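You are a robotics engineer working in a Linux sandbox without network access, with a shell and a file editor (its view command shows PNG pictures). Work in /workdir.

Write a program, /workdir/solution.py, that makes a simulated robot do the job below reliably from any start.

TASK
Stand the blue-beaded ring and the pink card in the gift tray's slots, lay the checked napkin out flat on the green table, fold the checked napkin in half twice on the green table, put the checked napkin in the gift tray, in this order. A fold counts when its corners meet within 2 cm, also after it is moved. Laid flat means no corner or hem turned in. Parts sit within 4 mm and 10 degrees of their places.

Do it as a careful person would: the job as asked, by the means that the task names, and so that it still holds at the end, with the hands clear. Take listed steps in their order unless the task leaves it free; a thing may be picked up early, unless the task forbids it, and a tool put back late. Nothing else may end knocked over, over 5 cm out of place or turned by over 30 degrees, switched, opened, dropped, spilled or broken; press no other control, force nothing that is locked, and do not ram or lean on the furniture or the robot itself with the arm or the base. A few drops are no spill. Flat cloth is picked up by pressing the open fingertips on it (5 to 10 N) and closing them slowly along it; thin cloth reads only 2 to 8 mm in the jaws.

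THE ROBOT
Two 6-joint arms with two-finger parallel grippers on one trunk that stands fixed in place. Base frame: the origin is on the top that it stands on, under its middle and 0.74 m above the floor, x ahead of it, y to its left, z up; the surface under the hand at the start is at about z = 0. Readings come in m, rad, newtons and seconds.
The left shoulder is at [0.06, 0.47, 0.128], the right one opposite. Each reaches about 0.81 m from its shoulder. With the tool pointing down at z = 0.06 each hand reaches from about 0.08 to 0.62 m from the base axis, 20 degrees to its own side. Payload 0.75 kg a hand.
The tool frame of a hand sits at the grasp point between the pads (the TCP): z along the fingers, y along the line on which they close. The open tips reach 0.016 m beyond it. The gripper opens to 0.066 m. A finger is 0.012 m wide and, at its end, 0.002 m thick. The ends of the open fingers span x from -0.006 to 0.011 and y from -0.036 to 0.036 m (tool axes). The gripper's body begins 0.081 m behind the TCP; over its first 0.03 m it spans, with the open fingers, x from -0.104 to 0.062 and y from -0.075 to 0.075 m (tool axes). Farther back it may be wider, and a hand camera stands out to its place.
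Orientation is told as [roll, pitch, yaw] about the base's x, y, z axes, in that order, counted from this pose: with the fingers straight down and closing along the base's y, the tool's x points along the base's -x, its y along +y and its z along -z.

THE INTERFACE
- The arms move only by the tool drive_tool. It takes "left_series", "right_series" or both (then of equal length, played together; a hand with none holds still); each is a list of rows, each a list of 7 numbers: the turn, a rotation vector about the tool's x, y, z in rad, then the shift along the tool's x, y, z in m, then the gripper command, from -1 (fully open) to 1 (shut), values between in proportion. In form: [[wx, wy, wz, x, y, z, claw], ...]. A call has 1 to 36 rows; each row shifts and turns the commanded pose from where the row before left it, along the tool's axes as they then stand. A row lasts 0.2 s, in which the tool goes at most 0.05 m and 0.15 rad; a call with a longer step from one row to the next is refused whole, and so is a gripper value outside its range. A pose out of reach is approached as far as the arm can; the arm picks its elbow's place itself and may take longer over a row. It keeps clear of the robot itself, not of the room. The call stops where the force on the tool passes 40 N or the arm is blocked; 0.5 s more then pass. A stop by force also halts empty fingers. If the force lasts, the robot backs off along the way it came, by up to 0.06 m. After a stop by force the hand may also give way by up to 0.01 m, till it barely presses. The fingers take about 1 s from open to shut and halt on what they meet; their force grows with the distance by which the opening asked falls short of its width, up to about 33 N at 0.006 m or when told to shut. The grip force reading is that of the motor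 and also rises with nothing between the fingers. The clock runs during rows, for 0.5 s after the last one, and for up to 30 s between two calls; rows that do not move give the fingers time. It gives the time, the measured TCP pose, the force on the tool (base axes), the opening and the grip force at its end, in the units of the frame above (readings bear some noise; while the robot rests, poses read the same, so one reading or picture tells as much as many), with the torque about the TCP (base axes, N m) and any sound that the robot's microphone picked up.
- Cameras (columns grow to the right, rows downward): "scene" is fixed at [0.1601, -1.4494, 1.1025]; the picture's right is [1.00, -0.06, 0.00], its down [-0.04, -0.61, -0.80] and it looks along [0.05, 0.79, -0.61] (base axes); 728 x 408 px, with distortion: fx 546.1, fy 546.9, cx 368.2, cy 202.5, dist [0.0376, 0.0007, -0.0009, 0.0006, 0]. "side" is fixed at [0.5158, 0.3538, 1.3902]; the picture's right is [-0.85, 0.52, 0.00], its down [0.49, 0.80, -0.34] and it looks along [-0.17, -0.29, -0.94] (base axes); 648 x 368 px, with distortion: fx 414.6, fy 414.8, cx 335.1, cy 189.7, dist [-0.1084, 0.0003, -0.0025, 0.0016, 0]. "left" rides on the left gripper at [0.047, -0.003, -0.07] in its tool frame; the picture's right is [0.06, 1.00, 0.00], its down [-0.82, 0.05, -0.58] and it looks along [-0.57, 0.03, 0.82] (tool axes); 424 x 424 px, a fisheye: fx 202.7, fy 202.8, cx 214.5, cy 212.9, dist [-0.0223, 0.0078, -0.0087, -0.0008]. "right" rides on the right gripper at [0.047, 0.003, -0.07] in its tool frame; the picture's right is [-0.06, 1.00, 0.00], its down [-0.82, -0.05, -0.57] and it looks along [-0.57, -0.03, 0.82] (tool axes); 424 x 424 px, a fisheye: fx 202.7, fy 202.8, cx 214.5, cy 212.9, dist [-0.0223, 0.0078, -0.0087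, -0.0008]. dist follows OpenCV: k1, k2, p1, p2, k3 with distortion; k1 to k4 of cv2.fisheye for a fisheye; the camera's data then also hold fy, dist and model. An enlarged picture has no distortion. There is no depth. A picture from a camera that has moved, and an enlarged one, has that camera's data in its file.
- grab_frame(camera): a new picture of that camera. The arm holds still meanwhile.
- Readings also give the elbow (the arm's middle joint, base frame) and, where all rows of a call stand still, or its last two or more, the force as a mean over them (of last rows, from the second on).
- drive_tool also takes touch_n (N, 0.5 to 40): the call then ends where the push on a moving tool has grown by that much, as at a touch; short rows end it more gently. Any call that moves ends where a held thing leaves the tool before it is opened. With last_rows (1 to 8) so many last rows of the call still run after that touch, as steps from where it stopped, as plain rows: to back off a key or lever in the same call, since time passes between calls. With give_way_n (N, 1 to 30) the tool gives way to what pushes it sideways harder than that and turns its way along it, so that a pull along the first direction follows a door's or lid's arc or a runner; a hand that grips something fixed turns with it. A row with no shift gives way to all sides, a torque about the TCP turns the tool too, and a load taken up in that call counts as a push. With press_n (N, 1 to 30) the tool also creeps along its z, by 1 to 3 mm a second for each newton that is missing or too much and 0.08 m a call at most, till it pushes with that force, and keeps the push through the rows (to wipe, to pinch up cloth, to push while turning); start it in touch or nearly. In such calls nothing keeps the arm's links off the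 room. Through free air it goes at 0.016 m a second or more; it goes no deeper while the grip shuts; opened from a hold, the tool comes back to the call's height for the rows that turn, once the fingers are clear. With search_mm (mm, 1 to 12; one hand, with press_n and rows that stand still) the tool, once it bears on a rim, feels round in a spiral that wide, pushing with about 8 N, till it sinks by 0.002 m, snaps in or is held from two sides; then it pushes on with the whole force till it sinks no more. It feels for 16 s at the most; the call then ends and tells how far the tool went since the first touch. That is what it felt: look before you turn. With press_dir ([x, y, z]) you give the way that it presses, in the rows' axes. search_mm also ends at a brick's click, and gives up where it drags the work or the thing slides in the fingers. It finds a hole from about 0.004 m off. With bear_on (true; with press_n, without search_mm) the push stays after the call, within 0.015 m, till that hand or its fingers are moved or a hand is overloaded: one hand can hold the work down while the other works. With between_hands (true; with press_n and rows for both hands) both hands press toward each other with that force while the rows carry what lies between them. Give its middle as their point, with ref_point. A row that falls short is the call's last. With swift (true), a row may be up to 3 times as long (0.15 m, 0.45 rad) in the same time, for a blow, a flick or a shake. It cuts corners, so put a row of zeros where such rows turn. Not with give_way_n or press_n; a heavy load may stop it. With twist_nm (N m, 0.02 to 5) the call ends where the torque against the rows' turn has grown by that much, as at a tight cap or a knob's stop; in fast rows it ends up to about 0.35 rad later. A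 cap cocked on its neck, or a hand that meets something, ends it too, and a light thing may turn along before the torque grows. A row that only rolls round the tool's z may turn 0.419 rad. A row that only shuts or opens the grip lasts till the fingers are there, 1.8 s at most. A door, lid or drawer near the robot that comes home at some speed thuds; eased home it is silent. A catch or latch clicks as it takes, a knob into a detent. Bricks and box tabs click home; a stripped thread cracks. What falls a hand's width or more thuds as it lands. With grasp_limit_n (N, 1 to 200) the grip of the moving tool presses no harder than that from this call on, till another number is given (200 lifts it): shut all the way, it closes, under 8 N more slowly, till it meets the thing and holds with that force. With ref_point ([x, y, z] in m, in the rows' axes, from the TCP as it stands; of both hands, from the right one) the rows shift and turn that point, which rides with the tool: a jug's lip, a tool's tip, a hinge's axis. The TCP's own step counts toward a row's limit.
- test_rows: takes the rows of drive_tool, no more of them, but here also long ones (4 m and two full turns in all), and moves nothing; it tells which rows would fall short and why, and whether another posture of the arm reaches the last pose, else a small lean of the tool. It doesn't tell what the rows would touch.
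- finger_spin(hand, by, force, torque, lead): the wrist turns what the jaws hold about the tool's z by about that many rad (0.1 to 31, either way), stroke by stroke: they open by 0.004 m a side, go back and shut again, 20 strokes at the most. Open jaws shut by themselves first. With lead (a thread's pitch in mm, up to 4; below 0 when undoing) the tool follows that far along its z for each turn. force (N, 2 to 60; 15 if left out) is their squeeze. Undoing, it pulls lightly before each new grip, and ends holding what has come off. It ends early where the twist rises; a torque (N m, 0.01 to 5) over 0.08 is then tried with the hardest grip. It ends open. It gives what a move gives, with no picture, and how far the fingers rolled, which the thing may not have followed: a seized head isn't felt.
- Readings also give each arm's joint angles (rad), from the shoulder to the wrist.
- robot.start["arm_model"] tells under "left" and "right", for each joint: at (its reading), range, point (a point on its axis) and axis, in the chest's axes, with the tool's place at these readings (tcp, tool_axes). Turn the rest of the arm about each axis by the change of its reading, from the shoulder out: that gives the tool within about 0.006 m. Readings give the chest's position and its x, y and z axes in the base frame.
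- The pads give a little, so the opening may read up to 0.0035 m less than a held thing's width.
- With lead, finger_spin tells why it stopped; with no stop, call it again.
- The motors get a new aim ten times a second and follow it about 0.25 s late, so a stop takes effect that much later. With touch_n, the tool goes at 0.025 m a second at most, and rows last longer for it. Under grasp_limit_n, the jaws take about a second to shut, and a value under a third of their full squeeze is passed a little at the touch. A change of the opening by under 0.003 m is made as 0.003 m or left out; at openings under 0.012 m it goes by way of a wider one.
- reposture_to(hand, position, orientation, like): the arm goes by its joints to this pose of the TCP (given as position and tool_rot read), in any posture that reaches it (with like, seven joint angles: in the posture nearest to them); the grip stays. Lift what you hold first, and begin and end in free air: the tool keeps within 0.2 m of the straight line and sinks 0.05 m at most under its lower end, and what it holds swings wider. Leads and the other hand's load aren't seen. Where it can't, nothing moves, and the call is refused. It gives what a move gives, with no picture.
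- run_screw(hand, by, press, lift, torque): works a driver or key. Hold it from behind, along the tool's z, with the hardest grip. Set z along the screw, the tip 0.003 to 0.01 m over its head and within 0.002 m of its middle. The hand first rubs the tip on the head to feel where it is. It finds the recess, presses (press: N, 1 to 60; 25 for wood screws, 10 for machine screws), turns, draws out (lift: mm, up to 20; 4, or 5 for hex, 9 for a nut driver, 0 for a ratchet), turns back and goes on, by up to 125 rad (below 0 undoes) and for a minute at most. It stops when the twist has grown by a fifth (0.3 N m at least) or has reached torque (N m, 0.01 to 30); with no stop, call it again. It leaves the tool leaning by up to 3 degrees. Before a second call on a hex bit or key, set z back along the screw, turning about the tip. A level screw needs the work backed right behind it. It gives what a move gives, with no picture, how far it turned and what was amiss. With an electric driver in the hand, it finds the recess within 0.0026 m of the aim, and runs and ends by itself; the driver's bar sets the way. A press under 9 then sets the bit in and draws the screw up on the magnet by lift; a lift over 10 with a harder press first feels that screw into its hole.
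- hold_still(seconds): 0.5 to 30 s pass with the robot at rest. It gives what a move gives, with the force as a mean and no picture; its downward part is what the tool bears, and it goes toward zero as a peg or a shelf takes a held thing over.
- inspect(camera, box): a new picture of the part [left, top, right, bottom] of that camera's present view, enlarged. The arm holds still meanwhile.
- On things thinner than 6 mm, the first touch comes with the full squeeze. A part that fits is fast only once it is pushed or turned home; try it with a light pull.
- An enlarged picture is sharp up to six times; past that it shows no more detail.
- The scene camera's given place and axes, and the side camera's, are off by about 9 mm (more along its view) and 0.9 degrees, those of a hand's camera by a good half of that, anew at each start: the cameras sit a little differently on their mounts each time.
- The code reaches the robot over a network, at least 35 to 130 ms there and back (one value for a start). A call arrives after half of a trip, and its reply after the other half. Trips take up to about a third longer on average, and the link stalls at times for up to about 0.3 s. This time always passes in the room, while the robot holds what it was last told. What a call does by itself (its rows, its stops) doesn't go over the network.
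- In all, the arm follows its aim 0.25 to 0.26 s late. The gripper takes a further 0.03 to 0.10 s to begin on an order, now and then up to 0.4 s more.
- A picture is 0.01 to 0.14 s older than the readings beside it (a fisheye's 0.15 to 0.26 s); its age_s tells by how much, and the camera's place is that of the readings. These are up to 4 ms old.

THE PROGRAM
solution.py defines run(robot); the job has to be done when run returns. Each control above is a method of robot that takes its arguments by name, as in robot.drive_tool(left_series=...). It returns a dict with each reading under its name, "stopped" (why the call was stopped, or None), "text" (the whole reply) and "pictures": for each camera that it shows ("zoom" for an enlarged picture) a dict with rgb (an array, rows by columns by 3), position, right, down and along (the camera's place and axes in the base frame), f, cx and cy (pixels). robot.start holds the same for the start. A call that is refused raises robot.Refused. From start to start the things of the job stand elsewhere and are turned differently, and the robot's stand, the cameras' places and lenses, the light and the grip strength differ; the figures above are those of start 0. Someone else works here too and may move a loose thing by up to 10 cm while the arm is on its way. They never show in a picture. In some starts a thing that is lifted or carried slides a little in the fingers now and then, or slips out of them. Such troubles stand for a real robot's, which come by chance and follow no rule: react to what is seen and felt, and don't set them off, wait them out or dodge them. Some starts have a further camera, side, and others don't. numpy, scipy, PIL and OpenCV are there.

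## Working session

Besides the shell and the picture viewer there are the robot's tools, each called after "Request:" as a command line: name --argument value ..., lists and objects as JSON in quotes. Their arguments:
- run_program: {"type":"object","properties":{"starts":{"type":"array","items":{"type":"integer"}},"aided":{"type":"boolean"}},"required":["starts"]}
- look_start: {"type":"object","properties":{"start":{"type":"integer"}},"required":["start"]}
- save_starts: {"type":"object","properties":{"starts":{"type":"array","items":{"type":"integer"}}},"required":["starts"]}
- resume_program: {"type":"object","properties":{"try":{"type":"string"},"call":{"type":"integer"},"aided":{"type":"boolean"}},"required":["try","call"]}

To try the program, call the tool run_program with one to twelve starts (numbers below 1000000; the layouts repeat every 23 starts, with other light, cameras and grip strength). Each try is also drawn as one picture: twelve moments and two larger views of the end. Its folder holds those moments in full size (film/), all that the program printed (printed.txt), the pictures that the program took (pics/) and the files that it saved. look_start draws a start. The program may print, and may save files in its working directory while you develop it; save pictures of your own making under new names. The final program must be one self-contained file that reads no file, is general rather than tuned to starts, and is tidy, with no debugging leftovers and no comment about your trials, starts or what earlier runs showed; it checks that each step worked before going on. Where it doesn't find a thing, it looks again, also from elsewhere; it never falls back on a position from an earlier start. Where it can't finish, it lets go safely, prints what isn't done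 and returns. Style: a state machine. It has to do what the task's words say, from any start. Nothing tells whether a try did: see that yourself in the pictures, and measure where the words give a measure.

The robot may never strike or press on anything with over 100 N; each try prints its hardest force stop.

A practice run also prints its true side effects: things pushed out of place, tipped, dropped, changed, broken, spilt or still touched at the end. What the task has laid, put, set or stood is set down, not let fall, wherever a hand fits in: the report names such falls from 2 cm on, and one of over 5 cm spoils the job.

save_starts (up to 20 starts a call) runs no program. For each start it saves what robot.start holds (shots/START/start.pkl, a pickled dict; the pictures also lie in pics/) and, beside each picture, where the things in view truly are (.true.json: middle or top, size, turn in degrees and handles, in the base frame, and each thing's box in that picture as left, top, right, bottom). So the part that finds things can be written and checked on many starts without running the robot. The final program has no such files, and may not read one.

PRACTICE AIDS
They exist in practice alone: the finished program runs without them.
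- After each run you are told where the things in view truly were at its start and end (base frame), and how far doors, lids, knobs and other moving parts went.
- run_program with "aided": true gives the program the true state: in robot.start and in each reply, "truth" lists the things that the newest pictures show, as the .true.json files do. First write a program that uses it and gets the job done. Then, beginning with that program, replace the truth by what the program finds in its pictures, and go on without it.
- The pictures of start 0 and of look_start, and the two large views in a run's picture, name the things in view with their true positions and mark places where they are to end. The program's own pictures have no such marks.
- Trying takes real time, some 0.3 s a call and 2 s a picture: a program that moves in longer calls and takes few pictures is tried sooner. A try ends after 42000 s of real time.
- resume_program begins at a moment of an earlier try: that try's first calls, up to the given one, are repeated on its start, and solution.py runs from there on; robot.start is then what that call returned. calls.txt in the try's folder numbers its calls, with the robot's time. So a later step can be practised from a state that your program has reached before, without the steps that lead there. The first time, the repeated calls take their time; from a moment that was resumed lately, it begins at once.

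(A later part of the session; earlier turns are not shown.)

```bash
cd /workdir && ls && wc -l src/* dev/*.py && cat src/g_cloth.py
```

```text
dev
mont.py
pics
runs
shots
show_truth.py
solution.py
src
start0
      0 src/__pycache__
    135 src/a_head.py
    198 src/b_arm.py
    127 src/c_picture.py
    166 src/d_calib.py
    250 src/e_body.py
    169 src/f_map.py
    306 src/f_things.py
    358 src/g_cloth.py
    493 src/h_parts.py
    288 src/i_job.py
     83 dev/aided.py
     46 dev/base.py
     23 dev/build.py
     58 dev/cam.py
     34 dev/dry.py
     61 dev/edgefit.py
     36 dev/fake.py
     77 dev/fingerfit.py
     17 dev/fric.py
     23 dev/gf2.py
     43 dev/glob_fit.py
     43 dev/harness.py
     63 dev/job.py
     25 dev/kin.py
     41 dev/parts.py
     20 dev/t_cal.py
     11 dev/t_col.py
     20 dev/t_col2.py
     13 dev/t_col3.py
     29 dev/t_dims.py
      6 dev/t_find.py
      9 dev/t_fing.py
     13 dev/t_fit.py
      8 dev/t_grain.py
     28 dev/t_lie2.py
     23 dev/t_lie_grasp.py
     21 dev/t_lying.py
      7 dev/t_map.py
     18 dev/t_near.py
     16 dev/t_pat.py
     10 dev/t_plan.py
     19 dev/t_reach.py
     22 dev/t_rect.py
      8 dev/t_view.py
     17 dev/test_calib_offline.py
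     21 dev/two.py
   3502 totalwc: src/__pycache__: Is a directory
```

```bash
cd /workdir && cat src/i_job.py dev/job.py dev/aided.py dev/harness.py
```

```text
from h_parts import *

# ---------------------------------------------------------------------------- the job

BENCH_SIDE = np.array([0.19, 0.26, 0.0])        # round here the things are looked for first

# A state may be entered so often; after a trouble in it the job goes on in the fallback state.
State = namedtuple("State", "visits fallback")
STATES = {"survey": State(3, "survey"),
          "ring": State(14, "ring"),
          "card": State(10, "card"),
          "stand_back": State(5, "stand_back"),
          "clear_table": State(4, "clear_table"),
          "inspect_napkin": State(70, "inspect_napkin"),
          "flatten": State(45, "inspect_napkin"),
          "first_fold": State(10, "inspect_napkin"),
          "second_fold": State(8, "inspect_napkin"),
          "stow_napkin": State(6, "inspect_napkin"),
          "block_back": State(5, "block_back")}
STEPS = ["stand the ring in its slot", "stand the card in its slot", "lay the napkin out flat",
         "fold the napkin twice", "put the napkin in the tray"]


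class Job:
    """The job as a state machine. Each state is a method that does a step and returns the next state."""

    def __init__(self, robot):
        self.body = Body(robot)
        self.room, self.left, self.right = self.body.room, self.body.left, self.body.right
        self.visits = Counter()
        self.done = 0               # of the STEPS
        self.unsure = set()         # things to look for anew before they are handled
        self.tray = None            # its x, y and yaw
        self.napkin = BENCH         # where it was last seen or laid
        self.top = None             # its last view
        self.folds = 0              # begun since it last lay flat
        self.used = []              # places of the last pinches

    def run(self, state="survey"):
        while state and self.visits[state] < STATES[state].visits:
            self.visits[state] += 1
            LOG('state', state)
            try:
                state = getattr(self, state)()
            except (Trouble, self.body.robot.Refused) as trouble:
                print(f"{state}: {trouble}")
                LOG('trouble', trouble)
                self.recover(trouble)
                state = STATES[state].fallback
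        self.finish()

    # ------------------------------------------------------------------------ states

    def survey(self):
        """Calibrate the arms and their cameras on the table and the tray, and find the things."""
        body, room = self.body, self.room
        for arm in body.arms:
            body.synchronise(arm)
        pictures = survey(body, 0.02 * (self.visits["survey"] - 1))
        tray = guess_tray(pictures)
        if tray is None:
            raise Trouble("the tray is not in view")
        table, tray, miss = calibrate(body.arms, pictures, tray)
        LOG('calibrated', table, tray, miss)
        if miss > 0.6:
            raise Trouble("the pictures don't agree")
        room.table = table
        self.note_tray(tray)
        body.greens = {arm: np.median([p.green for p in pictures if p.arm is arm], axis=0) for arm in body.arms}
        pictures = [picture for picture in pictures if picture.arm is self.left]
        for name in ("ring", "full stand", "block"):
            frame = spot(room, name, pictures, BENCH_SIDE, 0.5)
            if frame is None:
                find(body, name, BENCH_SIDE)
            else:
                note_place(room, name, frame)
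        room.boxes.pop("napkin", None)
        heap = TopView(pictures, room, 0.02)
        centre, size, degrees = cv2.minAreaRect(heap.outline[:, :2].astype(np.float32))
        self.napkin = heap.middle
        room.boxes["napkin"] = Box(at_height(centre, 0), np.radians(degrees), size, 0.08)
        return "ring"

    def ring(self):
        """One move of the ring: onto its foot, to the right hand, or into its slot."""
        body, slot = self.body, self.slot("ring")
        frame, places = self.locate("ring"), hand_over_places(self.room, "ring")
        if has_fallen(frame):
            arms = sorted(body.arms, key=lambda arm: norm(frame.p - arm.shoulder))
            if not any(bring(body, arm, "fallen ring", places) for arm in arms):
                raise Trouble("the fallen ring is out of reach")
            return "ring"
        slot = None if self.is_far(frame) else slot_in(body, self.right, "ring", slot)
        if slot is None:
            if not any(bring(body, self.left, name, places) for name in ("ring", "cornered ring")):
                raise Trouble("the ring is out of reach")
            return "ring"
        seen = measure(body, self.right, "ring", shifted(slot, SLOT_FLOOR * Z), LOOSE)
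        if seen is None:
            raise Trouble("the ring is not in its slot")
        note_place(self.room, "ring", seen)
        if not is_seated(seen, slot):
            return "ring"
        self.done = 1
        return "card"

    def card(self):
        """One move of the card: in its stand to the right hand, or from there into its slot."""
        body, slot = self.body, self.slot("card")
        far = self.right.cargo is None and self.is_far(self.locate("card"))
        slot = None if far else slot_in(body, self.right, "card", slot)
        if slot is None:
            if not bring(body, self.left, "full stand", hand_over_places(self.room, "stand")):
                nudge_stand(body, self.left)
            return "card"
        seen = card_in_slot(body, self.right, slot)
        if seen is None or not is_seated(seen, slot):
            raise Trouble("the card is not in its slot")
        self.done = 2
        return "stand_back"

    def stand_back(self):
        return "clear_table" if self.put_back("stand") else "stand_back"

    def clear_table(self):
        """Move the ring's block aside if the napkin would sweep over it."""
        self.unsure.add("block")
        frame = self.locate("block")
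        if box_distance(WORK, rectangle(frame.p, bearing(frame.R[:, 0]), BLOCK.size, 0.0)).min() < 0.005:
            if not any(bring(self.body, arm, "block", places_aside(self.room, frame)) for arm in self.body.arms):
                raise Trouble("the block is out of reach")
            return "clear_table"
        del self.room.boxes["napkin"]
        return "inspect_napkin"

    def inspect_napkin(self):
        """See how the napkin lies, and go on from there."""
        top = self.top = see_napkin(self.body, self.napkin)
        self.napkin, folds = top.middle, folds_of(top)
        LOG('napkin', top, folds)
        if self.folds == 2 and lies_in(top, self.room.boxes["bed"]):
            self.done = 5
            return "block_back"
        if folds is None or folds > self.folds or box_distance(WORK, top.outline).max() > 0.1:
            self.done = 2
            return "flatten"
        self.done = 3 + folds // 2
        return ("first_fold", "second_fold", "stow_napkin")[folds]

    def flatten(self):
        """Spread the napkin by the likeliest hem; if none shows, trail it out by a corner."""
        body, top, used = self.body, self.top, self.used
        self.folds = 0
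        hems = [hem._replace(merit=hem.merit - 0.3 * sum(staleness(grip.p, used) for grip in hem.grips))
                for hem in (top.hems() if top.area > 0.036 else [])]
        for hem in sorted(hems, key=lambda hem: -hem.merit)[:6]:
            lay = hem.merit > 0.55 and plan_spread(body, hem.grips, top.middle)
            if lay:
                LOG('hem', hem)
                self.used = used[-4:] + [grip.p for grip in hem.grips]
                self.used, self.napkin = spread(body, lay), BENCH
                return "inspect_napkin"
        poses, path = plan_trail(body, top, used)
        LOG('trail', poses)
        self.used = used[-4:] + [pose.p for pose in poses.values()]
        pinch(body, poses)
        self.napkin = BENCH
        body.follow(path, step=0.033, free=False, skip=["bed"])
        release(body, list(poses))
        self.used = []
        return "inspect_napkin"

    def first_fold(self):
        return self.fold_once(fold_grips(self.top.quad()[0], X, 0.013), np.array([0.24, 0.0, 0.0]), X, 0.27, 0.03)

    def second_fold(self):
        corners = self.top.quad()[0]
        along = max(np.diff(corners[:3], axis=0), key=norm)
        return self.fold_once(fold_grips(corners, along, 0.018), np.array([0.305, -0.03, 0.0]), Y, 0.22, 0.012)

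    def stow_napkin(self):
        self.note_tray(find_tray(self.body, self.tray))
        bed = self.room.boxes["bed"]
        stow(self.body, self.top.quad()[0], bed)
        self.napkin = bed.centre
        return "inspect_napkin"

    def block_back(self):
        return None if self.put_back("block") else "block_back"

    # ------------------------------------------------------------------------ helpers of the states

    def note_tray(self, tray):
        self.tray = tray
        self.room.boxes.update({name: in_tray(tray, box) for name, box in TRAY_PARTS.items()})

    def slot(self, name):
        if "tray" in self.unsure:
            self.note_tray(find_tray(self.body, self.tray))
            self.unsure.remove("tray")
        return frame_of(in_tray(self.tray, SLOTTED[name]))

    def locate(self, name):
        """A thing's frame; after a trouble it is looked for anew."""
        place = ITEMS[name].place
        if place in self.unsure:
            find(self.body, name, self.room.frames[place].p)
            self.unsure.remove(place)
        return self.room.frames[place]

    def is_far(self, frame):
        """Whether a thing is better brought nearer than taken by the right hand where it stands."""
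        return norm((frame.p - self.right.shoulder)[:2]) > 0.6

    def is_home(self, name):
        home = self.room.homes.get(name)
        off = home and compose(inverse(home), self.room.frames[name])
        return home is None or (norm(off.p) < 0.043 and off.R[0, 0] > 0.94)

    def put_back(self, name):
        """Stand a block where it was first grasped, or as near as a hand gets; tells whether it is seen there."""
        if not self.is_home(name):
            self.locate(name)
            goals = places_near(self.room.homes[name])
            arm = next((arm for arm in self.body.arms if bring(self.body, arm, name, goals)), None)
            seen = arm and measure(self.body, arm, name, self.room.frames[name])
            if not seen:
                raise Trouble(f"the {name} is not back in its place")
            note_place(self.room, name, seen)
        return self.is_home(name)

    def fold_once(self, grips, edge, back, run, stroke):
        lay = plan_fold(self.body, grips, self.top.middle, edge, back, run)
        if lay is None:
            self.folds = -1
            raise NoWay("the napkin can't be folded where it lies")
        self.folds = folds_of(self.top) + 1
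        fold(self.body, lay, stroke)
        self.napkin = edge + 0.07 * back
        return "inspect_napkin"

    def attempt(self, action, *arguments):
        """Do something that may fail without further harm; tells whether it worked."""
        try:
            action(*arguments)
            return True
        except (Trouble, self.body.robot.Refused) as trouble:
            LOG('trouble', trouble)
            print(f"while letting go: {trouble}")
            return False

    def recover(self, trouble, keep_card=True):
        """Set down what the hands hold, and raise them. A card is kept, as it can't be picked off the table."""
        body = self.body
        self.unsure |= {"ring", "stand", "block"} | ({"tray"} if "slot" in str(trouble) else set())
        for arm in body.arms:
            if not isinstance(trouble, (Stopped, NoWay)):
                arm.push = np.zeros(3)
            if arm.cargo and (isinstance(trouble, Lost) or arm.gap < arm.cargo.grasp.width - 0.006):
                name, arm.cargo, frame = arm.cargo.name, None, compose(arm.pose, arm.cargo.held)
                if name != "card":
                    note_place(self.room, name, level(frame, 0.0))
            if arm.cargo and not (keep_card and arm.cargo.name == "card"):
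                self.attempt(carry, body, arm, hand_over_places(self.room, arm.cargo.name))
                self.attempt(put_down, body, arm)
        holders = [arm for arm in body.arms if holds_cloth(arm)]
        for arm in body.arms:
            if arm.cargo is None and arm not in holders and arm.pose.p[2] < 0.1:
                self.attempt(body.grip, {arm: max(arm.width, DEEP_BITE)})
                self.attempt(withdraw, body, [arm])
        if holders:
            self.napkin = at_height(holders[0].pose.p, 0)
            self.attempt(lower_cloth, body, holders)
            self.attempt(release, body, holders)

    def finish(self):
        """Let go, put back what was moved aside, clear the hands and tell what is not done."""
        if self.done < len(STEPS):
            self.recover(Trouble("giving up"), keep_card=False)
            for name in ("stand", "block") if self.done > 1 else ():
                self.attempt(self.put_back, name)
        self.attempt(self.body.travel, {arm: arm.parked for arm in self.body.arms})
        left = STEPS[self.done:] + [f"put the {name} back" for name in ("stand", "block") if not self.is_home(name)]
        print("Not done: " + "; ".join(left) + "." if left else "All done.")


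def run(robot):
    Job(robot).run()
"""dev wrapper: the job with logging against the truth"""
from aided import *
import i_job
from i_job import *
NAMES={'cornered ring':'blue-beaded ring','ring':'blue-beaded ring','fallen ring':'blue-beaded ring','card':'pink card','stand':'card stand','block':'ring block','full stand':'card stand'}
def tr(d,n):
    t=d.truth.get(NAMES[n]); return '%s %s y%.0f t%.0f'%(n,(np.array(t['centre'])*1e3).round().astype(int),t['yaw'],t['tilt']) if t else ''
def ntr(d):
    t=d.truth.get('checked napkin')
    if not t or 'own_corners' not in t: return None,''
    C=np.array(t['own_corners']); D=norm(C[:,None]-C)*1e3
    s='open %.2f top %.0f'%(t['lies_open'],t['top_z']*1e3)
    if D.max()<60: s+=' worst %.0f '%D.max()+' '.join(str((c*1e3).round().astype(int)) for c in C[np.argsort(-C[:,2])])
    elif np.sort(D,1)[:,1].max()<50: s+=' pairs %.0f %.0f '%(np.sort(D,1)[:,1].min(),np.sort(D,1)[:,1].max())+' '.join(str((c*1e3).round().astype(int)) for c in C[np.lexsort((-C[:,2],C[:,1]>C[:,1].mean()))])
    return C,s
def hook(d,job,verbose=1):
    b=job.body; cur=['ring']; store=[]; os.makedirs('v',exist_ok=True); last={}
    def dump(name,obj):
        b.robot=None; pickle.dump(obj,open(name,'wb')); b.robot=d
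    def peek():
        if d.truth: d.inspect(camera='right',box=[150,150,270,270])
    import g_cloth
    if not hasattr(g_cloth,'ov0'): g_cloth.ov0=g_cloth.overview
    def ov(body,c):
        last['pics']=g_cloth.ov0(body,c); return last['pics']
    g_cloth.overview=ov
    def log(tag,*a):
        if tag=='state':
            print(f'{d.n} t{d.t:.0f} == {a[0]}')
            if a[0]!='inspect_napkin': dump(f'c{d.n:03d}.pkl',(d.n,d.start,d.truth,job,a[0]))
        elif tag=='trouble':
            import traceback; print('   at','<'.join(f'{f.name}:{f.lineno}' for f in traceback.extract_tb(a[0].__traceback__)[:0:-1]))
        elif tag=='fit':
            p,name,f,q,f0=a; cv2.imwrite(f'v/{d.n:03d}_{name.replace(" ","")}_{p.arm.name}.png',fitpic(p)[...,::-1])
            if name in NAMES: cur[0]=name
            dump(f'v/{d.n:03d}_fit.pkl',(b,name,p.arm.name,p.data,p.q,p.width,f0,f,dict(d.truth)))
            print(f' {d.n} fit {p.arm.name[0]} {name} {told(f,f0)} q{q:.2f}', '|',tr(d,cur[0]))
        elif tag=='gripped': print(f' {d.n} gripped {a[0].gap} lean {np.degrees(np.arccos(min(1,-a[0].pose.R[2,2]))):.0f}')
        elif tag in('at','down'): print(f' {d.n} {tag}',told(a[1]))
        elif tag=='slot': peek(); print(f' {d.n} {a[1]}',told(a[2]),a[0].force.round(),'|',tr(d,cur[0]))
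        elif tag=='any ring': print(f' {d.n} any ring',told(a[0]),round(a[1],2),'|',tr(d,'ring'))
        elif tag=='napkin':
            tv=a[0]; C,s=ntr(d); q,dev=tv.quad(); last['tv']=tv; last['C']=C; last['f']=f'v/{d.n:03d}_top.png'
            print(f' {d.n} NAP area {tv.area:.4f} dev {dev*1e3:.0f} sides',(norm(np.roll(q,-1,0)-q)*1e3).round().astype(int),'folds',a[1],'|',s)
            cv2.imwrite(last['f'],draw(tv,C)); dump(f'v/{d.n:03d}_top.pkl',(b,[(p.arm.name,p.data,p.q,p.width) for p in last['pics']],C))
        elif tag in('hem','trail'):
            pts=[g.p for g in a[0].grips] if tag=='hem' else [p.p for p in a[0].values()]
            print(f' {d.n} {tag}',round(a[0].merit,2) if tag=='hem' else [x.name for x in a[0]],*[(p[:2]*1e3).round().astype(int) for p in pts])
            cv2.imwrite(last['f'],draw(last['tv'],last['C'],pts))
        elif tag=='press': last['press']=[((x.pose.p-P.p)*1e3).round(1).tolist() for x,P in a[0].items()]
        elif tag=='shut': last['shut']=[x.gap for x in a[0]]
        elif tag=='lifted': print(f' {d.n} pinch',last['press'],last['shut'],[x.gap for x in a[0]])
        elif tag=='taut': print(f' {d.n} span {a[0]:.3f} -> {a[1]:.3f}',[x.gap for x in b.arms])
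        elif tag=='laid':
            if job.folds>0: peek(); print(f' {d.n} laid',ntr(d)[1])
        elif tag in('calibrated','tray'): print(' ',tag,*a)
    HOOK[0]=log
def report(d): print('END',int(d.t),'calls',d.n,*[tr(d,n) for n in('ring','card','stand','block')],ntr(d)[1])
def whole(robot):
    d=begin(robot); job=Job(d); d.body=job.body; hook(d,job); job.run(); report(d)
def go_on(robot,path,state=None):
    d=begin(robot); d.n,d.start,T,job,st=pickle.load(open(path,'rb')); d.truth={**T,**d.truth}; d.body=job.body; job.body.robot=d
    hook(d,job); return d,job,state or st
from harness import *
from e_body import *
def room_from_truth(b,d):
    for k in ('blue-beaded ring','pink card','ring block','card stand','gift tray'):
        t=d.truth.get(k)
        if t: b.room.boxes[k]=Box(np.array(t['centre']),np.radians(t['yaw']),t['size'][:2],t['foot_top_z'][1])
def boot(robot):
    d=begin(robot); b=d.body=Body(d)
    fake=type(robot).__name__=='Fake'
    if fake: robot.body=b; sys.stdout=sys.__stdout__
    for a in b.arms: b.synchronise(a)
    pics=survey(b)
    if fake:
        t=d.truth['green table_top']['top']; table=np.array([0,0.745,t[1]+0.62,0.08,0.62-t[1]]); tray=np.r_[d.truth['gift tray']['centre'][:2],0]; m=0
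    else:
        tray=guess_tray(pics); table,tray,m=calibrate(b.arms,pics,tray)
    for a in b.arms: b.greens[a]=np.median([p.green for p in pics if p.arm is a],0)
    b.room.table=table; room_from_truth(b,d)
    print(table,tray,m)
    return d,b,pics,tray
def nap(d,tag=''):
    t=d.truth['checked napkin']; print(tag,'t',d.t,'call',d.n,'real',round(time.time()-d.t0),t.get('own_corners'),t.get('lies_open'),t.get('top_z'))
    return np.array(t['own_corners']),np.array(t['centre'])
from g_cloth import *
def draw(tv,truth=None,marks=(),crop=0.27):
    im=np.clip(tv.rgb*[140,160,125],0,255).astype(np.uint8)[...,::-1]; im=cv2.resize(im,None,fx=2,fy=2)
    u=lambda p: tuple(int(round(v)) for v in tv.cells(p)*2+0.5)
    if tv.area:
        o=tv.outline
        for p in o[::2]: cv2.circle(im,u(p),0,(0,255,255),-1)
        for c in tv.corners():
            col=(0,0,255) if c.true>0.45 else (0,0,0); cv2.line(im,u(c.p),u(c.p+0.02*c.outward),col,2)
            cv2.putText(im,str(int(np.degrees(c.angle))),u(c.p+0.025*c.outward),0,0.4,col,1)
        for k,h in enumerate(tv.hems()[:3]):
            col=[(0,128,255),(0,200,0),(200,200,0)][k]
            for g in h.grips: cv2.line(im,u(g.p-BITE/2*heading(g.across)),u(g.p+BITE/2*heading(g.across)),col,2 if k==0 else 1)
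            cv2.putText(im,'%.2f'%h.merit,u((h.grips[0].p+h.grips[1].p)/2),0,0.55,(0,0,0),2); cv2.line(im,u(h.grips[0].p),u(h.grips[1].p),col,1)
        mid=u((o.min(0)+o.max(0))/2)
    else: mid=(im.shape[1]//2,im.shape[0]//2)
    for i,p in enumerate([] if truth is None else truth): cv2.circle(im,u(p),5,(255,0,255),1); cv2.putText(im,str(i),u(p),0,0.45,(255,0,255),1)
    for p in marks: cv2.drawMarker(im,u(p),(0,140,255),0,12,2)
    h=int(crop*1000); return cv2.getRectSubPix(im,(2*h,2*h),mid)[::-1,::-1].copy() if 0 else cv2.getRectSubPix(im,(2*h,2*h),mid)

def logged(d,b,tag,pics,marks=(),**k):
    tv=TopView(pics,b.room,**k); C,c=nap(d,tag) if 'own_corners' in d.truth['checked napkin'] else (None,None)
    os.makedirs('v',exist_ok=True); cv2.imwrite(f'v/{d.n:03d}_{tag}_top.png',draw(tv,C,marks))
    b.robot=None; pickle.dump((b,[(p.arm.name,p.data,p.q,p.width) for p in pics],C),open(f'v/{d.n:03d}_{tag}.pkl','wb')); b.robot=d
    return tv
def load_view(f):
    b,P,C=pickle.load(open(f,'rb')); pics=[]
    for name,data,q,w in P:
        a=getattr(b,name); a.q=q; a.gap=w; pics.append(Picture(a,data,b.greens[a]))
    return b,pics,C
def guarded(go):
    def run(robot):
        try: go(robot)
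        except Exception:
            import traceback; e=sys.exc_info(); print('FAIL',repr(e[1])[:200],'<'.join(f'{f.name}:{f.lineno}' for f in traceback.extract_tb(e[2])[:0:-1]))
    return run
def startno():
    import re; m=re.search(r'start(\d+)',os.getcwd()); return int(m.group(1)) if m else 0

def shots(d,b,tray):
    """close pictures of ring, card and slots"""
    L,R=b.arms; out=[]
    ring,card=(d.truth[k] for k in('blue-beaded ring','pink card'))
    navy=at_height(tray,0.035)+0.1225*heading(tray[2])+0.0575*heading(tray[2]+np.pi/2); pink=navy-0.115*heading(tray[2]+np.pi/2)
    for t,turn,slot,ryaw in((ring,0,navy,0),(ring,np.pi/2,navy,1.5),(card,np.pi/2,pink,0),(card,0,pink,1.5)):
        p=at_height(t['centre'],0.125); yaw=np.radians(t['yaw'])+turn
        cl=b.ranked(L,[L.upright(p,yaw+h) for h in(0,np.pi)]); cr=b.ranked(R,[R.upright(slot+0.06*Z,ryaw)])
        if not cl: continue
        b.travel({L:cl[0].q,R:cr[0].q})
        for a,q,r in((L,np.array(t['centre']),0.07),(R,slot,0.065)):
            z=b.zoom(a,q,r); out.append((a.name,t['name'],z.data,z.q,z.width)); keep(d,'shot',z)
    b.robot=None; pickle.dump((b,out,d.truth,tray),open('shots.pkl','wb')); b.robot=d

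def fitpic(p,frame=None,size=300):
    im=p.data['rgb'].copy(); e,m=refine.last
    for u,k in zip(e.pixels,m): cv2.circle(im,tuple(np.round(u).astype(int).tolist()),2,(0,255,0) if abs(k)<0.0007 else (255,0,0),-1)
    return im
def told(f,g=None):
    if g is not None: f=compose(inverse(g),f)
    return '%s %s'%((f.p*1e3).round(1),np.degrees(rotvec(f.R)).round(1))
import sys,os,time,pickle,glob
sys.path.insert(0,'/workdir/src')
import numpy as np
np.set_printoptions(precision=4,suppress=True,linewidth=200)
class Dev:
    """logs calls; keeps the newest truth"""
    def __init__(s,robot,base=0):
        s._r=robot; s.start=robot.start; s.Refused=robot.Refused; s.n=base; s.truth={}; s.body=None; s.moves=[]; s.t=robot.start.get('t',0); s.t0=time.time()
        s._truth(robot.start)
    def _truth(s,r):
        for t in r.get('truth') or []: s.truth[t['name']+('_top' if 'top' in t else '')]=t
    def __getattr__(s,name):
        f=getattr(s._r,name)
        def call(**k):
            r=f(**k); s.n+=1; s._truth(r); s.t=r.get('t',s.t)
            if 'text' in r and name not in('grab_frame','inspect'):
                std=('t','position','tool_rot','force','moment','grip_width','gripper_force','joint angles','elbow','chest position','chest axes','mean force','stops so far','hardest press of base, trunk or arm so far')
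                ex=[l for l in r['text'].split('\n') if l and l.split(':')[0].replace('left_','').replace('right_','') not in std and 'joints allow' not in l]
                if ex: print('   !!',s.n,ex)
            return r
        return call
    def save(s,name,obj):
        b=s.body; b.robot=None
        pickle.dump((s.n,s.start,s.truth,b,obj),open(name+'.pkl','wb')); b.robot=s
        print('CHECKPOINT',name,'call',s.n,'t',s.t,'real',round(time.time()-s.t0))
def begin(robot):
    sys.stdout=open('out.txt','w',buffering=1)
    return Dev(robot)
def resume(robot,path):
    d=begin(robot); d.n,d.start,T,d.body,obj=pickle.load(open(path,'rb')); d.truth={**T,**d.truth}; d.body.robot=d
    return d,d.body,obj
def film(d,tag,cams=('side','scene'),at=None,half=0.25):
    import cv2
    from cam import Cam
    for c in cams:
        if c not in d.start['pictures']: continue
        C=Cam(d.start['pictures'][c]); at=np.array([0.35,0.05,0.1] if at is None else at); u=C.proj(at); h=C.f[0]*half/np.linalg.norm(at-C.p); H,W=C.rgb.shape[:2]
        box=[int(max(0,u[0]-h*1.2)),int(max(0,u[1]-h)),int(min(W,u[0]+h*1.2)),int(min(H,u[1]+h))]
        im=d.inspect(camera=c,box=box)['pictures']['zoom']['rgb']
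        os.makedirs('v',exist_ok=True); cv2.imwrite(f'v/{d.n:03d}_{tag}_{c}.png',im[...,::-1])
def keep(d,tag,pic):
    import cv2
    os.makedirs('v',exist_ok=True); cv2.imwrite(f'v/{d.n:03d}_{tag}_{pic.arm.name}.png',pic.data['rgb'][...,::-1])
```

```bash
cd /workdir && cat src/g_cloth.py
```

```text
from f_map import *

# ---------------------------------------------------------------------------- handling the napkin

HOVER = 0.08
TOUCH = 0.005               # height of fingertips that just touch the cloth
DEEP_BITE = 0.048           # the jaws' opening for a pinch through all layers
BENCH = np.array([0.34, 0.0, 0.0])                      # where both hands work with ease
WORK = Box(np.array([0.38, 0.01, 0.0]), 0.0, (0.52, 0.42), 1.0)     # what the napkin sweeps over
V = dict(overshoot=0.0, stroke=0.02, stretch=0.3)  # dev


def overview(body, centre):
    """Look at the table round a point, with each hand that gets near enough."""
    postures, lookers = {arm: arm.parked for arm in body.arms}, []
    for arm in body.arms:
        poses, costs = [], []
        for out, aside, z in itertools.product((0, 0.05, 0.1, 0.17, 0.25, 0.35), (0.14, 0.2), (0.3, 0.34)):
            near = at_height(centre, z) + arm.side * aside * Y
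            tip = near + out * unit(at_height(arm.shoulder - near, 0))
            aim = at_height(centre, 0) + arm.side * 0.05 * Y - tip
            poses.append(Pose(tip, attitude(bearing(tip - arm.shoulder), np.arctan2(norm(aim[:2]), z), bearing(aim))))
            costs.append(2 * norm(aim[:2]))
        for choice in body.ranked(arm, poses, costs):
            if body.clearance({**postures, arm: choice.q}) > 0.02:
                postures[arm] = choice.q
                lookers.append(arm)
                break
    body.travel(postures, widths=dict.fromkeys(body.arms, OPEN))
    return [body.look(arm) for arm in lookers]


def see_napkin(body, near):
    """The napkin from above. It is looked for round a point first, and then all over the table."""
    for place in (near, BENCH, BENCH + 0.33 * Y, BENCH - 0.33 * Y, BENCH - 0.25 * X):
        try:
            top = TopView(overview(body, place), body.room)
        except Unseen:
            continue
        return top if norm(top.middle - place) < 0.12 else TopView(overview(body, top.middle), body.room)
    raise Trouble("the napkin is nowhere to be seen")


def level_choices(body, arm, tip, yaws, costs):
    """Poses at a point that have both fingertips level, easiest first."""
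    out = tip - arm.shoulder
    ways = [(Pose(tip, attitude(yaw, lean)), cost) for yaw, cost in zip(yaws, costs)
            for lean in np.arange(-0.75, 0.76, 0.15) if lean * np.cos(yaw - bearing(out)) > -0.2 or norm(out[:2]) < 0.45]
    return body.ranked(arm, *zip(*ways), skip=["bed"])


def pinch_choices(body, arm, grip, askew=(0, 0.25, -0.25)):
    turns, width = np.tile(askew, 2), arm.width
    arm.width = DEEP_BITE
    choices = level_choices(body, arm, at_height(grip.p, TOUCH),
                            grip.across + np.repeat([0.5, -0.5], len(askew)) * np.pi + turns, 1.5 * np.abs(turns))
    arm.width = width
    return choices


def compatible(body, choices):
    """Pairs of a choice for each hand that keep the arms apart, easiest first."""
    balls = {arm: [arm.balls(choice.q) for choice in choices[arm]] for arm in body.arms}
    pairs = []
    for (a, u), (b, v) in itertools.product(*(zip(choices[arm], balls[arm]) for arm in body.arms)):
        gap = gap_between(u, v) - 0.012
        if gap > 0:
            pairs.append((a.cost + b.cost + np.exp(-gap / 0.02), dict(zip(body.arms, (a, b)))))
    return sorted(pairs, key=lambda pair: pair[0])


def hovering(arm, pose, height=HOVER):
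    above = shifted(pose, height * Z)
    return above if arm.solve(above) is not None else arm.upright(above.p, yaw_of(pose.R))


def holds_cloth(arm):
    return arm.cargo is None and arm.width < 0.001 and arm.gap > 0.0007


def pinch(body, poses, bite=BITE):
    """Pinch the cloth up at these poses."""
    postures = {arm: arm.solve(hovering(arm, poses[arm])) if arm in poses else arm.parked for arm in body.arms}
    body.travel(postures, widths=dict.fromkeys(poses, bite))
    body.move({arm: shifted(pose, 0.01 * Z) for arm, pose in poses.items()}, step=0.025, rest=1, skip=["bed"])
    body.move(poses, step=0.008, rest=1, free=False, skip=["bed"])
    body.bear_down(list(poses), 4)
    LOG('press', poses)
    body.grip(dict.fromkeys(poses, 0.0), pace=0.006)
    LOG('shut', poses)
    for arm in poses:
        arm.push = np.zeros(3)
    body.move({arm: shifted(arm.aim, 0.018 * Z) for arm in poses}, step=0.004, free=False, skip=["bed"])
    LOG('lifted', poses)
    if not all(map(holds_cloth, poses)):
        raise Trouble("a pinch came up empty")


def open_along(body, arms, way, further, width):
    """Open the jaws with the rear fingers staying put, then stroke on along a way."""
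    count = int(width / 0.008)
    paths = {arm: [shifted(arm.aim, way * width / 2 * (i + 1) / count) for i in range(count)] for arm in arms}
    tracks = {arm: [(q, width * (i + 1) / count) for i, q in enumerate(plan)]
              for arm, plan in body.plan(paths, {arm: arm.goal for arm in arms}).items()}
    body.play(tracks, free=False)
    LOG('open', arms)
    if further:
        body.move({arm: shifted(arm.aim, way * further) for arm in arms}, step=0.008, free=False)


def withdraw(body, arms):
    for arm in arms:
        arm.push = np.zeros(3)
    body.follow({arm: [shifted(arm.aim, 0.02 * Z), hovering(arm, arm.aim)] for arm in arms}, step=0.025)


def release(body, arms):
    body.grip(dict.fromkeys(arms, DEEP_BITE), pace=0.008)
    withdraw(body, arms)


def lower_cloth(body, arms):
    """Bring hands that hold the cloth down to the table: straight down, or else toward the bench."""
    for other in set(body.arms) - set(arms):
        body.travel({other: other.parked})
    offset = at_height(BENCH - np.mean([arm.pose.p for arm in arms], axis=0), 0)
    for share in (0.0, 0.5, 1.0):
        try:
            return body.move({arm: arm.upright(at_height(arm.pose.p + share * offset, 0.015), yaw_of(arm.pose.R), 0.3)
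                              for arm in arms}, step=0.025, free=False, skip=["bed"])
        except NoWay:
            continue


def carried(ways, least=0.0, spacing=0.08):
    """Upright poses along equally long lists of points and yaws, one list for each arm."""
    paths = {arm: [] for arm in ways}
    for k in range(len(next(iter(ways.values()))) - 1):
        count = int(max(norm(way[k + 1][0] - way[k][0]) for way in ways.values()) / spacing) + 1
        for arm, way in ways.items():
            (a, u), (b, v) = way[k:k + 2]
            paths[arm] += [arm.upright(a + (b - a) * t, u + (v - u) * t, least) for t in np.arange(1, count + 1) / count]
    return paths


def staleness(point, used):
    """How near a point is to places where pinches led nowhere."""
    return sum(np.exp(-(norm((point - other)[:2]) / 0.035) ** 2) for other in used)


def trail_lines(body, arm):
    """Where the far corner of a trailed napkin may come to lie, and the way it is trailed; best first."""
    x, y, angle = np.array(list(itertools.product(np.arange(0.2, 0.56, 0.03), np.arange(-0.12, 0.13, 0.03),
                                                  np.arange(0, 2 * np.pi, 0.15)))).T
    tails, alongs = np.c_[x, y, 0 * x], np.c_[np.cos(angle), np.sin(angle), 0 * x]
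    covered = (tails[:, None] + np.array([0, 0.13, 0.13, 0.28, 0.28, 0.45])[:, None] * alongs[:, None]
               + np.array([0, 0.11, -0.11, 0.07, -0.07, 0])[:, None] * np.cross(Z, alongs)[:, None])
    cost = (20 * np.maximum(0.035 - body.room.distance(covered).min(1), 0)
            + 8 * np.maximum(norm((covered[:, -1] - arm.shoulder)[:, :2]) - 0.58, 0)
            + 8 * np.maximum(norm((tails - arm.shoulder)[:, :2]) - 0.55, 0)
            + 8 * np.maximum(0.15 - covered[..., 0].min(1), 0) + 4 * norm(tails + 0.08 * alongs - [0.31, 0, 0]))
    return [(tails[i], alongs[i]) for i in np.argsort(cost)[:3]]


def plan_trail(body, top, used):
    """A pinch, and a path that lifts the napkin by it and trails it out across the table."""
    lines = {arm: trail_lines(body, arm) for arm in body.arms}
    for corner in sorted(top.corners(), key=lambda corner: 0.15 * staleness(corner.p - 0.04 * corner.outward, used)
                         - norm(corner.p - top.middle) - 0.1 * corner.true):
        grips = (Grip(corner.p - bite * corner.outward, bearing(corner.outward) + turn)
                 for bite in np.arange(0.03, 0.09, 0.004) for turn in (np.pi / 2, 0))
        grip = next(filter(top.has_room, grips), None)
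        for arm in sorted(body.arms, key=lambda arm: norm(corner.p - arm.shoulder) - 0.2 * arm.side) if grip else ():
            for choice, (tail, along) in itertools.product(pinch_choices(body, arm, grip)[:6], lines[arm]):
                yaw = yaw_of(choice.pose.R)
                last = yaw + wrap(bearing(along) - bearing(corner.outward))
                over = at_height((grip.p + top.middle) / 2, 0.2)
                way = [(at_height(grip.p, 0.03), yaw), (over, yaw), (at_height(top.middle, 0.47), (3 * yaw + last) / 4),
                       (at_height(tail - 0.03 * along, 0.49), last), (at_height(tail + 0.03 * along, 0.4), last),
                       (at_height(tail + 0.4 * along, 0.03), last), (at_height(tail + 0.43 * along, TOUCH + 0.003), last)]
                path = carried({arm: way})
                try:
                    body.plan(path, {arm: choice.q}, 0.08, skip=["arms", "bed"])
                    return {arm: choice.pose}, path
                except NoWay:
                    continue
    raise Trouble("no corner of the napkin is within reach")


class Lay:
    """Lifts the napkin by two points and lays it down behind the hands.

    The hands come down on either side of the point edge, with the cloth trailing toward back. They start
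    run behind that point. So much cloth as hang is below them, and is dragged from its first touch on."""

    def __init__(self, body, choices, middle, turn, edge, back, hang, run, roll=0.0):
        self.body, self.edge, self.back, self.roll = body, edge, back, roll
        self.poses = {arm: choice.pose for arm, choice in choices.items()}
        left, right = (self.poses[arm].p for arm in body.arms)
        self.span, angle, start = norm(left - right), bearing(left - right), (left + right) / 2
        self.yaws = {arm: yaw_of(pose.R) - angle for arm, pose in self.poses.items()}
        self.square, high = angle + turn, 1.25 * hang + 0.025
        aloft = at_height(edge + 0.5 * run * back, high)
        self.up = [(start + 0.02 * Z, angle), (at_height((start + middle) / 2, 0.5 * hang), angle),
                   (at_height((middle + aloft) / 2, high - 0.05), angle + turn / 2), (aloft, self.square)]
        self.down = self.up[-1:] + [(at_height(edge + share * run * back, z), self.square) for share, z in (
            (0.88, high), (0.96, high - 0.01), (0.99, high - 0.025), (1.0, hang + 0.035), (0.985, hang + 0.029),
            (0.95, hang + 0.023), (0.89, hang + 0.013), (0.65, 0.9 * hang), (0.42, 0.68 * hang), (0.2, 0.025 + 0.27 * hang))]
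        plans = body.plan(self.abreast(self.up, self.span), {arm: choice.q for arm, choice in choices.items()}, 0.08)
        self.descent(self.span, {arm: plan[-1] for arm, plan in plans.items()}, 0.08)

    def abreast(self, stops, span):
        """Paths of both hands, a span apart, through a list of their middle and the bearing from right to left."""
        return carried({arm: [(middle + arm.side * span / 2 * heading(angle), self.yaws[arm] + angle)
                              for middle, angle in stops] for arm in self.body.arms}, 0.45 if span < 0.24 else 0.0)

    def descent(self, span, starts, step):
        """Joint angles that lay the cloth down, and end with the leading fingertips on the table."""
        body = self.body
        ends = {arm: level_choices(body, arm, at_height(self.edge, TOUCH + 0.001) + arm.side * span / 2 * heading(self.square),
                                   [self.yaws[arm] + self.square], [0.0]) for arm in body.arms}
        over = V['overshoot'] * (self.roll > 0)
        for _, choices in compatible(body, ends)[:4]:
            paths = self.abreast(self.down, span)
            for arm, choice in choices.items():
                end = Pose(choice.pose.p, rot(self.roll * np.cross(self.back, Z)) @ choice.pose.R)
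                last = ((0.015, 0.022), (-0.004, 0.01)) if not over else ((0.0, 0.04), (-over, 0.03), (-0.6 * over, 0.012))
                paths[arm] += [shifted(end, z * Z + behind * self.back) for behind, z in last] + [end]
            try:
                plans = body.plan(paths, starts, step)
                body.plan({arm: [shifted(path[-1], -0.047 * self.back)] for arm, path in paths.items()},
                          {arm: plan[-1] for arm, plan in plans.items()}, step)
                return plans
            except NoWay:
                continue
        raise NoWay("the hands can't lay the napkin down there")

    def apart(self):
        return norm(self.body.left.pose.p - self.body.right.pose.p)

    def draw_taut(self):
        """Part the hands till the cloth holds them back; returns how far apart they then are."""
        for span in np.arange(self.span + 0.014, 1.3 * SIDE, 0.014):
            self.body.follow(self.abreast(self.up[-1:] * 2, span), step=0.004, free=False)
            if span - self.apart() > 0.008:
                return self.apart()
        raise Trouble("the napkin is not held by both hands")

    def run(self, stretch):
        self.body.follow(self.abreast(self.up, self.span), step=0.033, rest=1)
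        span = self.draw_taut() if stretch else self.span + 0.002
        LOG('taut', self.span, span, self)
        self.body.run(self.descent(span, {arm: arm.goal for arm in self.body.arms}, 0.028), rest=1, free=False)
        LOG('laid')


def first_lay(options):
    """The cheapest of several lays, given by cost and arguments, that the arms can carry out; or None."""
    for _, arguments in sorted(options, key=lambda option: option[0])[:14]:
        try:
            return Lay(*arguments)
        except NoWay:
            continue
    return None


def plan_spread(body, grips, middle):
    """A lay by a hem: toward the robot where the hem can be turned that way, as the hands then have the longer run."""
    options = []
    for ends in (grips, grips[::-1]):
        turn = wrap(np.pi / 2 - bearing(ends[0].p - ends[1].p))
        back = np.sign(np.cross(heading(ends[0].across), ends[0].p - ends[1].p)[2]) * X
        edge, run = (BENCH - 0.115 * X, 0.42) if back[0] > 0 else (BENCH + 0.13 * X, 0.36)
        if abs(turn) < 2.0:
            pairs = compatible(body, {arm: pinch_choices(body, arm, grip)[:14] for arm, grip in zip(body.arms, ends)})
            options += [(cost + 0.3 * abs(turn) - back[0], (body, choices, middle, turn, edge, back, 0.29, run, 0.14))
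                        for cost, choices in pairs[:7]]
    return first_lay(options)


def spread(body, lay):
    """Lift the napkin by a hem, draw it taut and lay it out; returns where the hands let go."""
    pinch(body, lay.poses)
    lay.run(stretch=lay.span < V['stretch'])
    body.bear_down(body.arms, 4)
    ends = [arm.pose.p for arm in body.arms]
    open_along(body, body.arms, -lay.back, V['stroke'], BITE)
    withdraw(body, body.arms)
    return ends


def fold_grips(corners, along, inset):
    """Grips at the middles of those two sides of the napkin that run about along a direction."""
    k = np.argmax(np.abs(unit(np.roll(corners, -1, 0) - corners)[:2] @ along))
    a, b, c, d = np.roll(corners, -k, 0)
    first, second = (a + b) / 2, (c + d) / 2
    inward = unit(second - first)
    return [Grip(first + inset * inward, bearing(b - a)), Grip(second - inset * inward, bearing(c - d))]


def plan_fold(body, grips, middle, edge, back, run):
    options = []
    for ends in (grips, grips[::-1]):
        turn = wrap(bearing(back) + np.pi / 2 - bearing(ends[0].p - ends[1].p), np.pi)
        pairs = compatible(body, {arm: pinch_choices(body, arm, grip, [0])[:14] for arm, grip in zip(body.arms, ends)})
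        options += [(cost, (body, choices, middle, turn, edge, back, 0.146, run)) for cost, choices in pairs]
    return first_lay(options)


def fold(body, lay, stroke):
    """Lift the napkin by the middles of two sides, so that it hangs in halves, and lay it down so."""
    pinch(body, lay.poses, DEEP_BITE)
    lay.run(stretch=False)
    body.settle({arm: shifted(arm.aim, 0.003 * Z) for arm in body.arms}, 0.0015, 1)
    open_along(body, body.arms, -lay.back, stroke, 0.03)
    withdraw(body, body.arms)


def folds_of(top):
    """How often the napkin is neatly folded in half, to judge by its outline; None if it is not neat."""
    corners, strays = top.quad()
    sides = norm(np.roll(corners, -1, 0) - corners)
    long, short = sorted((sides[::2], sides[1::2]), key=lambda pair: -pair.sum())
    whole, half = (0.322, 0.36), (0.15, 0.181)
    for folds, ranges in enumerate(((whole, whole), (whole, half), (half, half))):
        if strays < 0.011 and all(low < pair.min() and pair.max() < high for pair, (low, high) in zip((long, short), ranges)):
            return folds
    return None


def lies_in(top, bed):
    """Whether the folded napkin lies within the tray's bed, no larger than it was."""
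    size = cv2.minAreaRect(top.outline[:, :2].astype(np.float32))[1]
    return box_distance(bed._replace(top=1.0), top.outline).max() < -0.002 and 0.11 < min(size) and max(size) < 0.19


def stow(body, corners, bed):
    """Pinch the folded napkin at its last fold, and draw it over the tray's rim onto the bed."""
    arm, forward = body.right, heading(bed.yaw - np.pi / 2)
    k = np.argmax((np.roll(corners, -1, 0) + corners) @ forward)
    a, b = np.roll(corners, -k, 0)[:2]
    grip = Grip((a + b) / 2 + 0.026 * np.cross(Z, unit(b - a)), bearing(b - a))
    for choice in pinch_choices(body, arm, grip, [0])[:6]:
        yaw = yaw_of(choice.pose.R)
        last = yaw + wrap(bed.yaw - grip.across, np.pi)
        way = [(at_height(grip.p, 0.025), yaw), (at_height(grip.p + 0.05 * forward, 0.06), yaw)] + [
            (at_height(bed.centre + along * forward, z), last)
            for along, z in ((-0.08, 0.06), (-0.005, 0.055), (0.055, 0.018), (0.06, 0.011))]
        path = carried({arm: way})
        try:
            body.plan(path, {arm: choice.q}, 0.08, skip=["arms", "bed"])
        except NoWay:
            continue
        pinch(body, {arm: choice.pose}, DEEP_BITE)
        body.follow(path, step=0.02, free=False, skip=["bed"])
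        body.bear_down([arm], 3)
        return release(body, [arm])
    raise NoWay("the folded napkin can't be brought to the tray from there")
```

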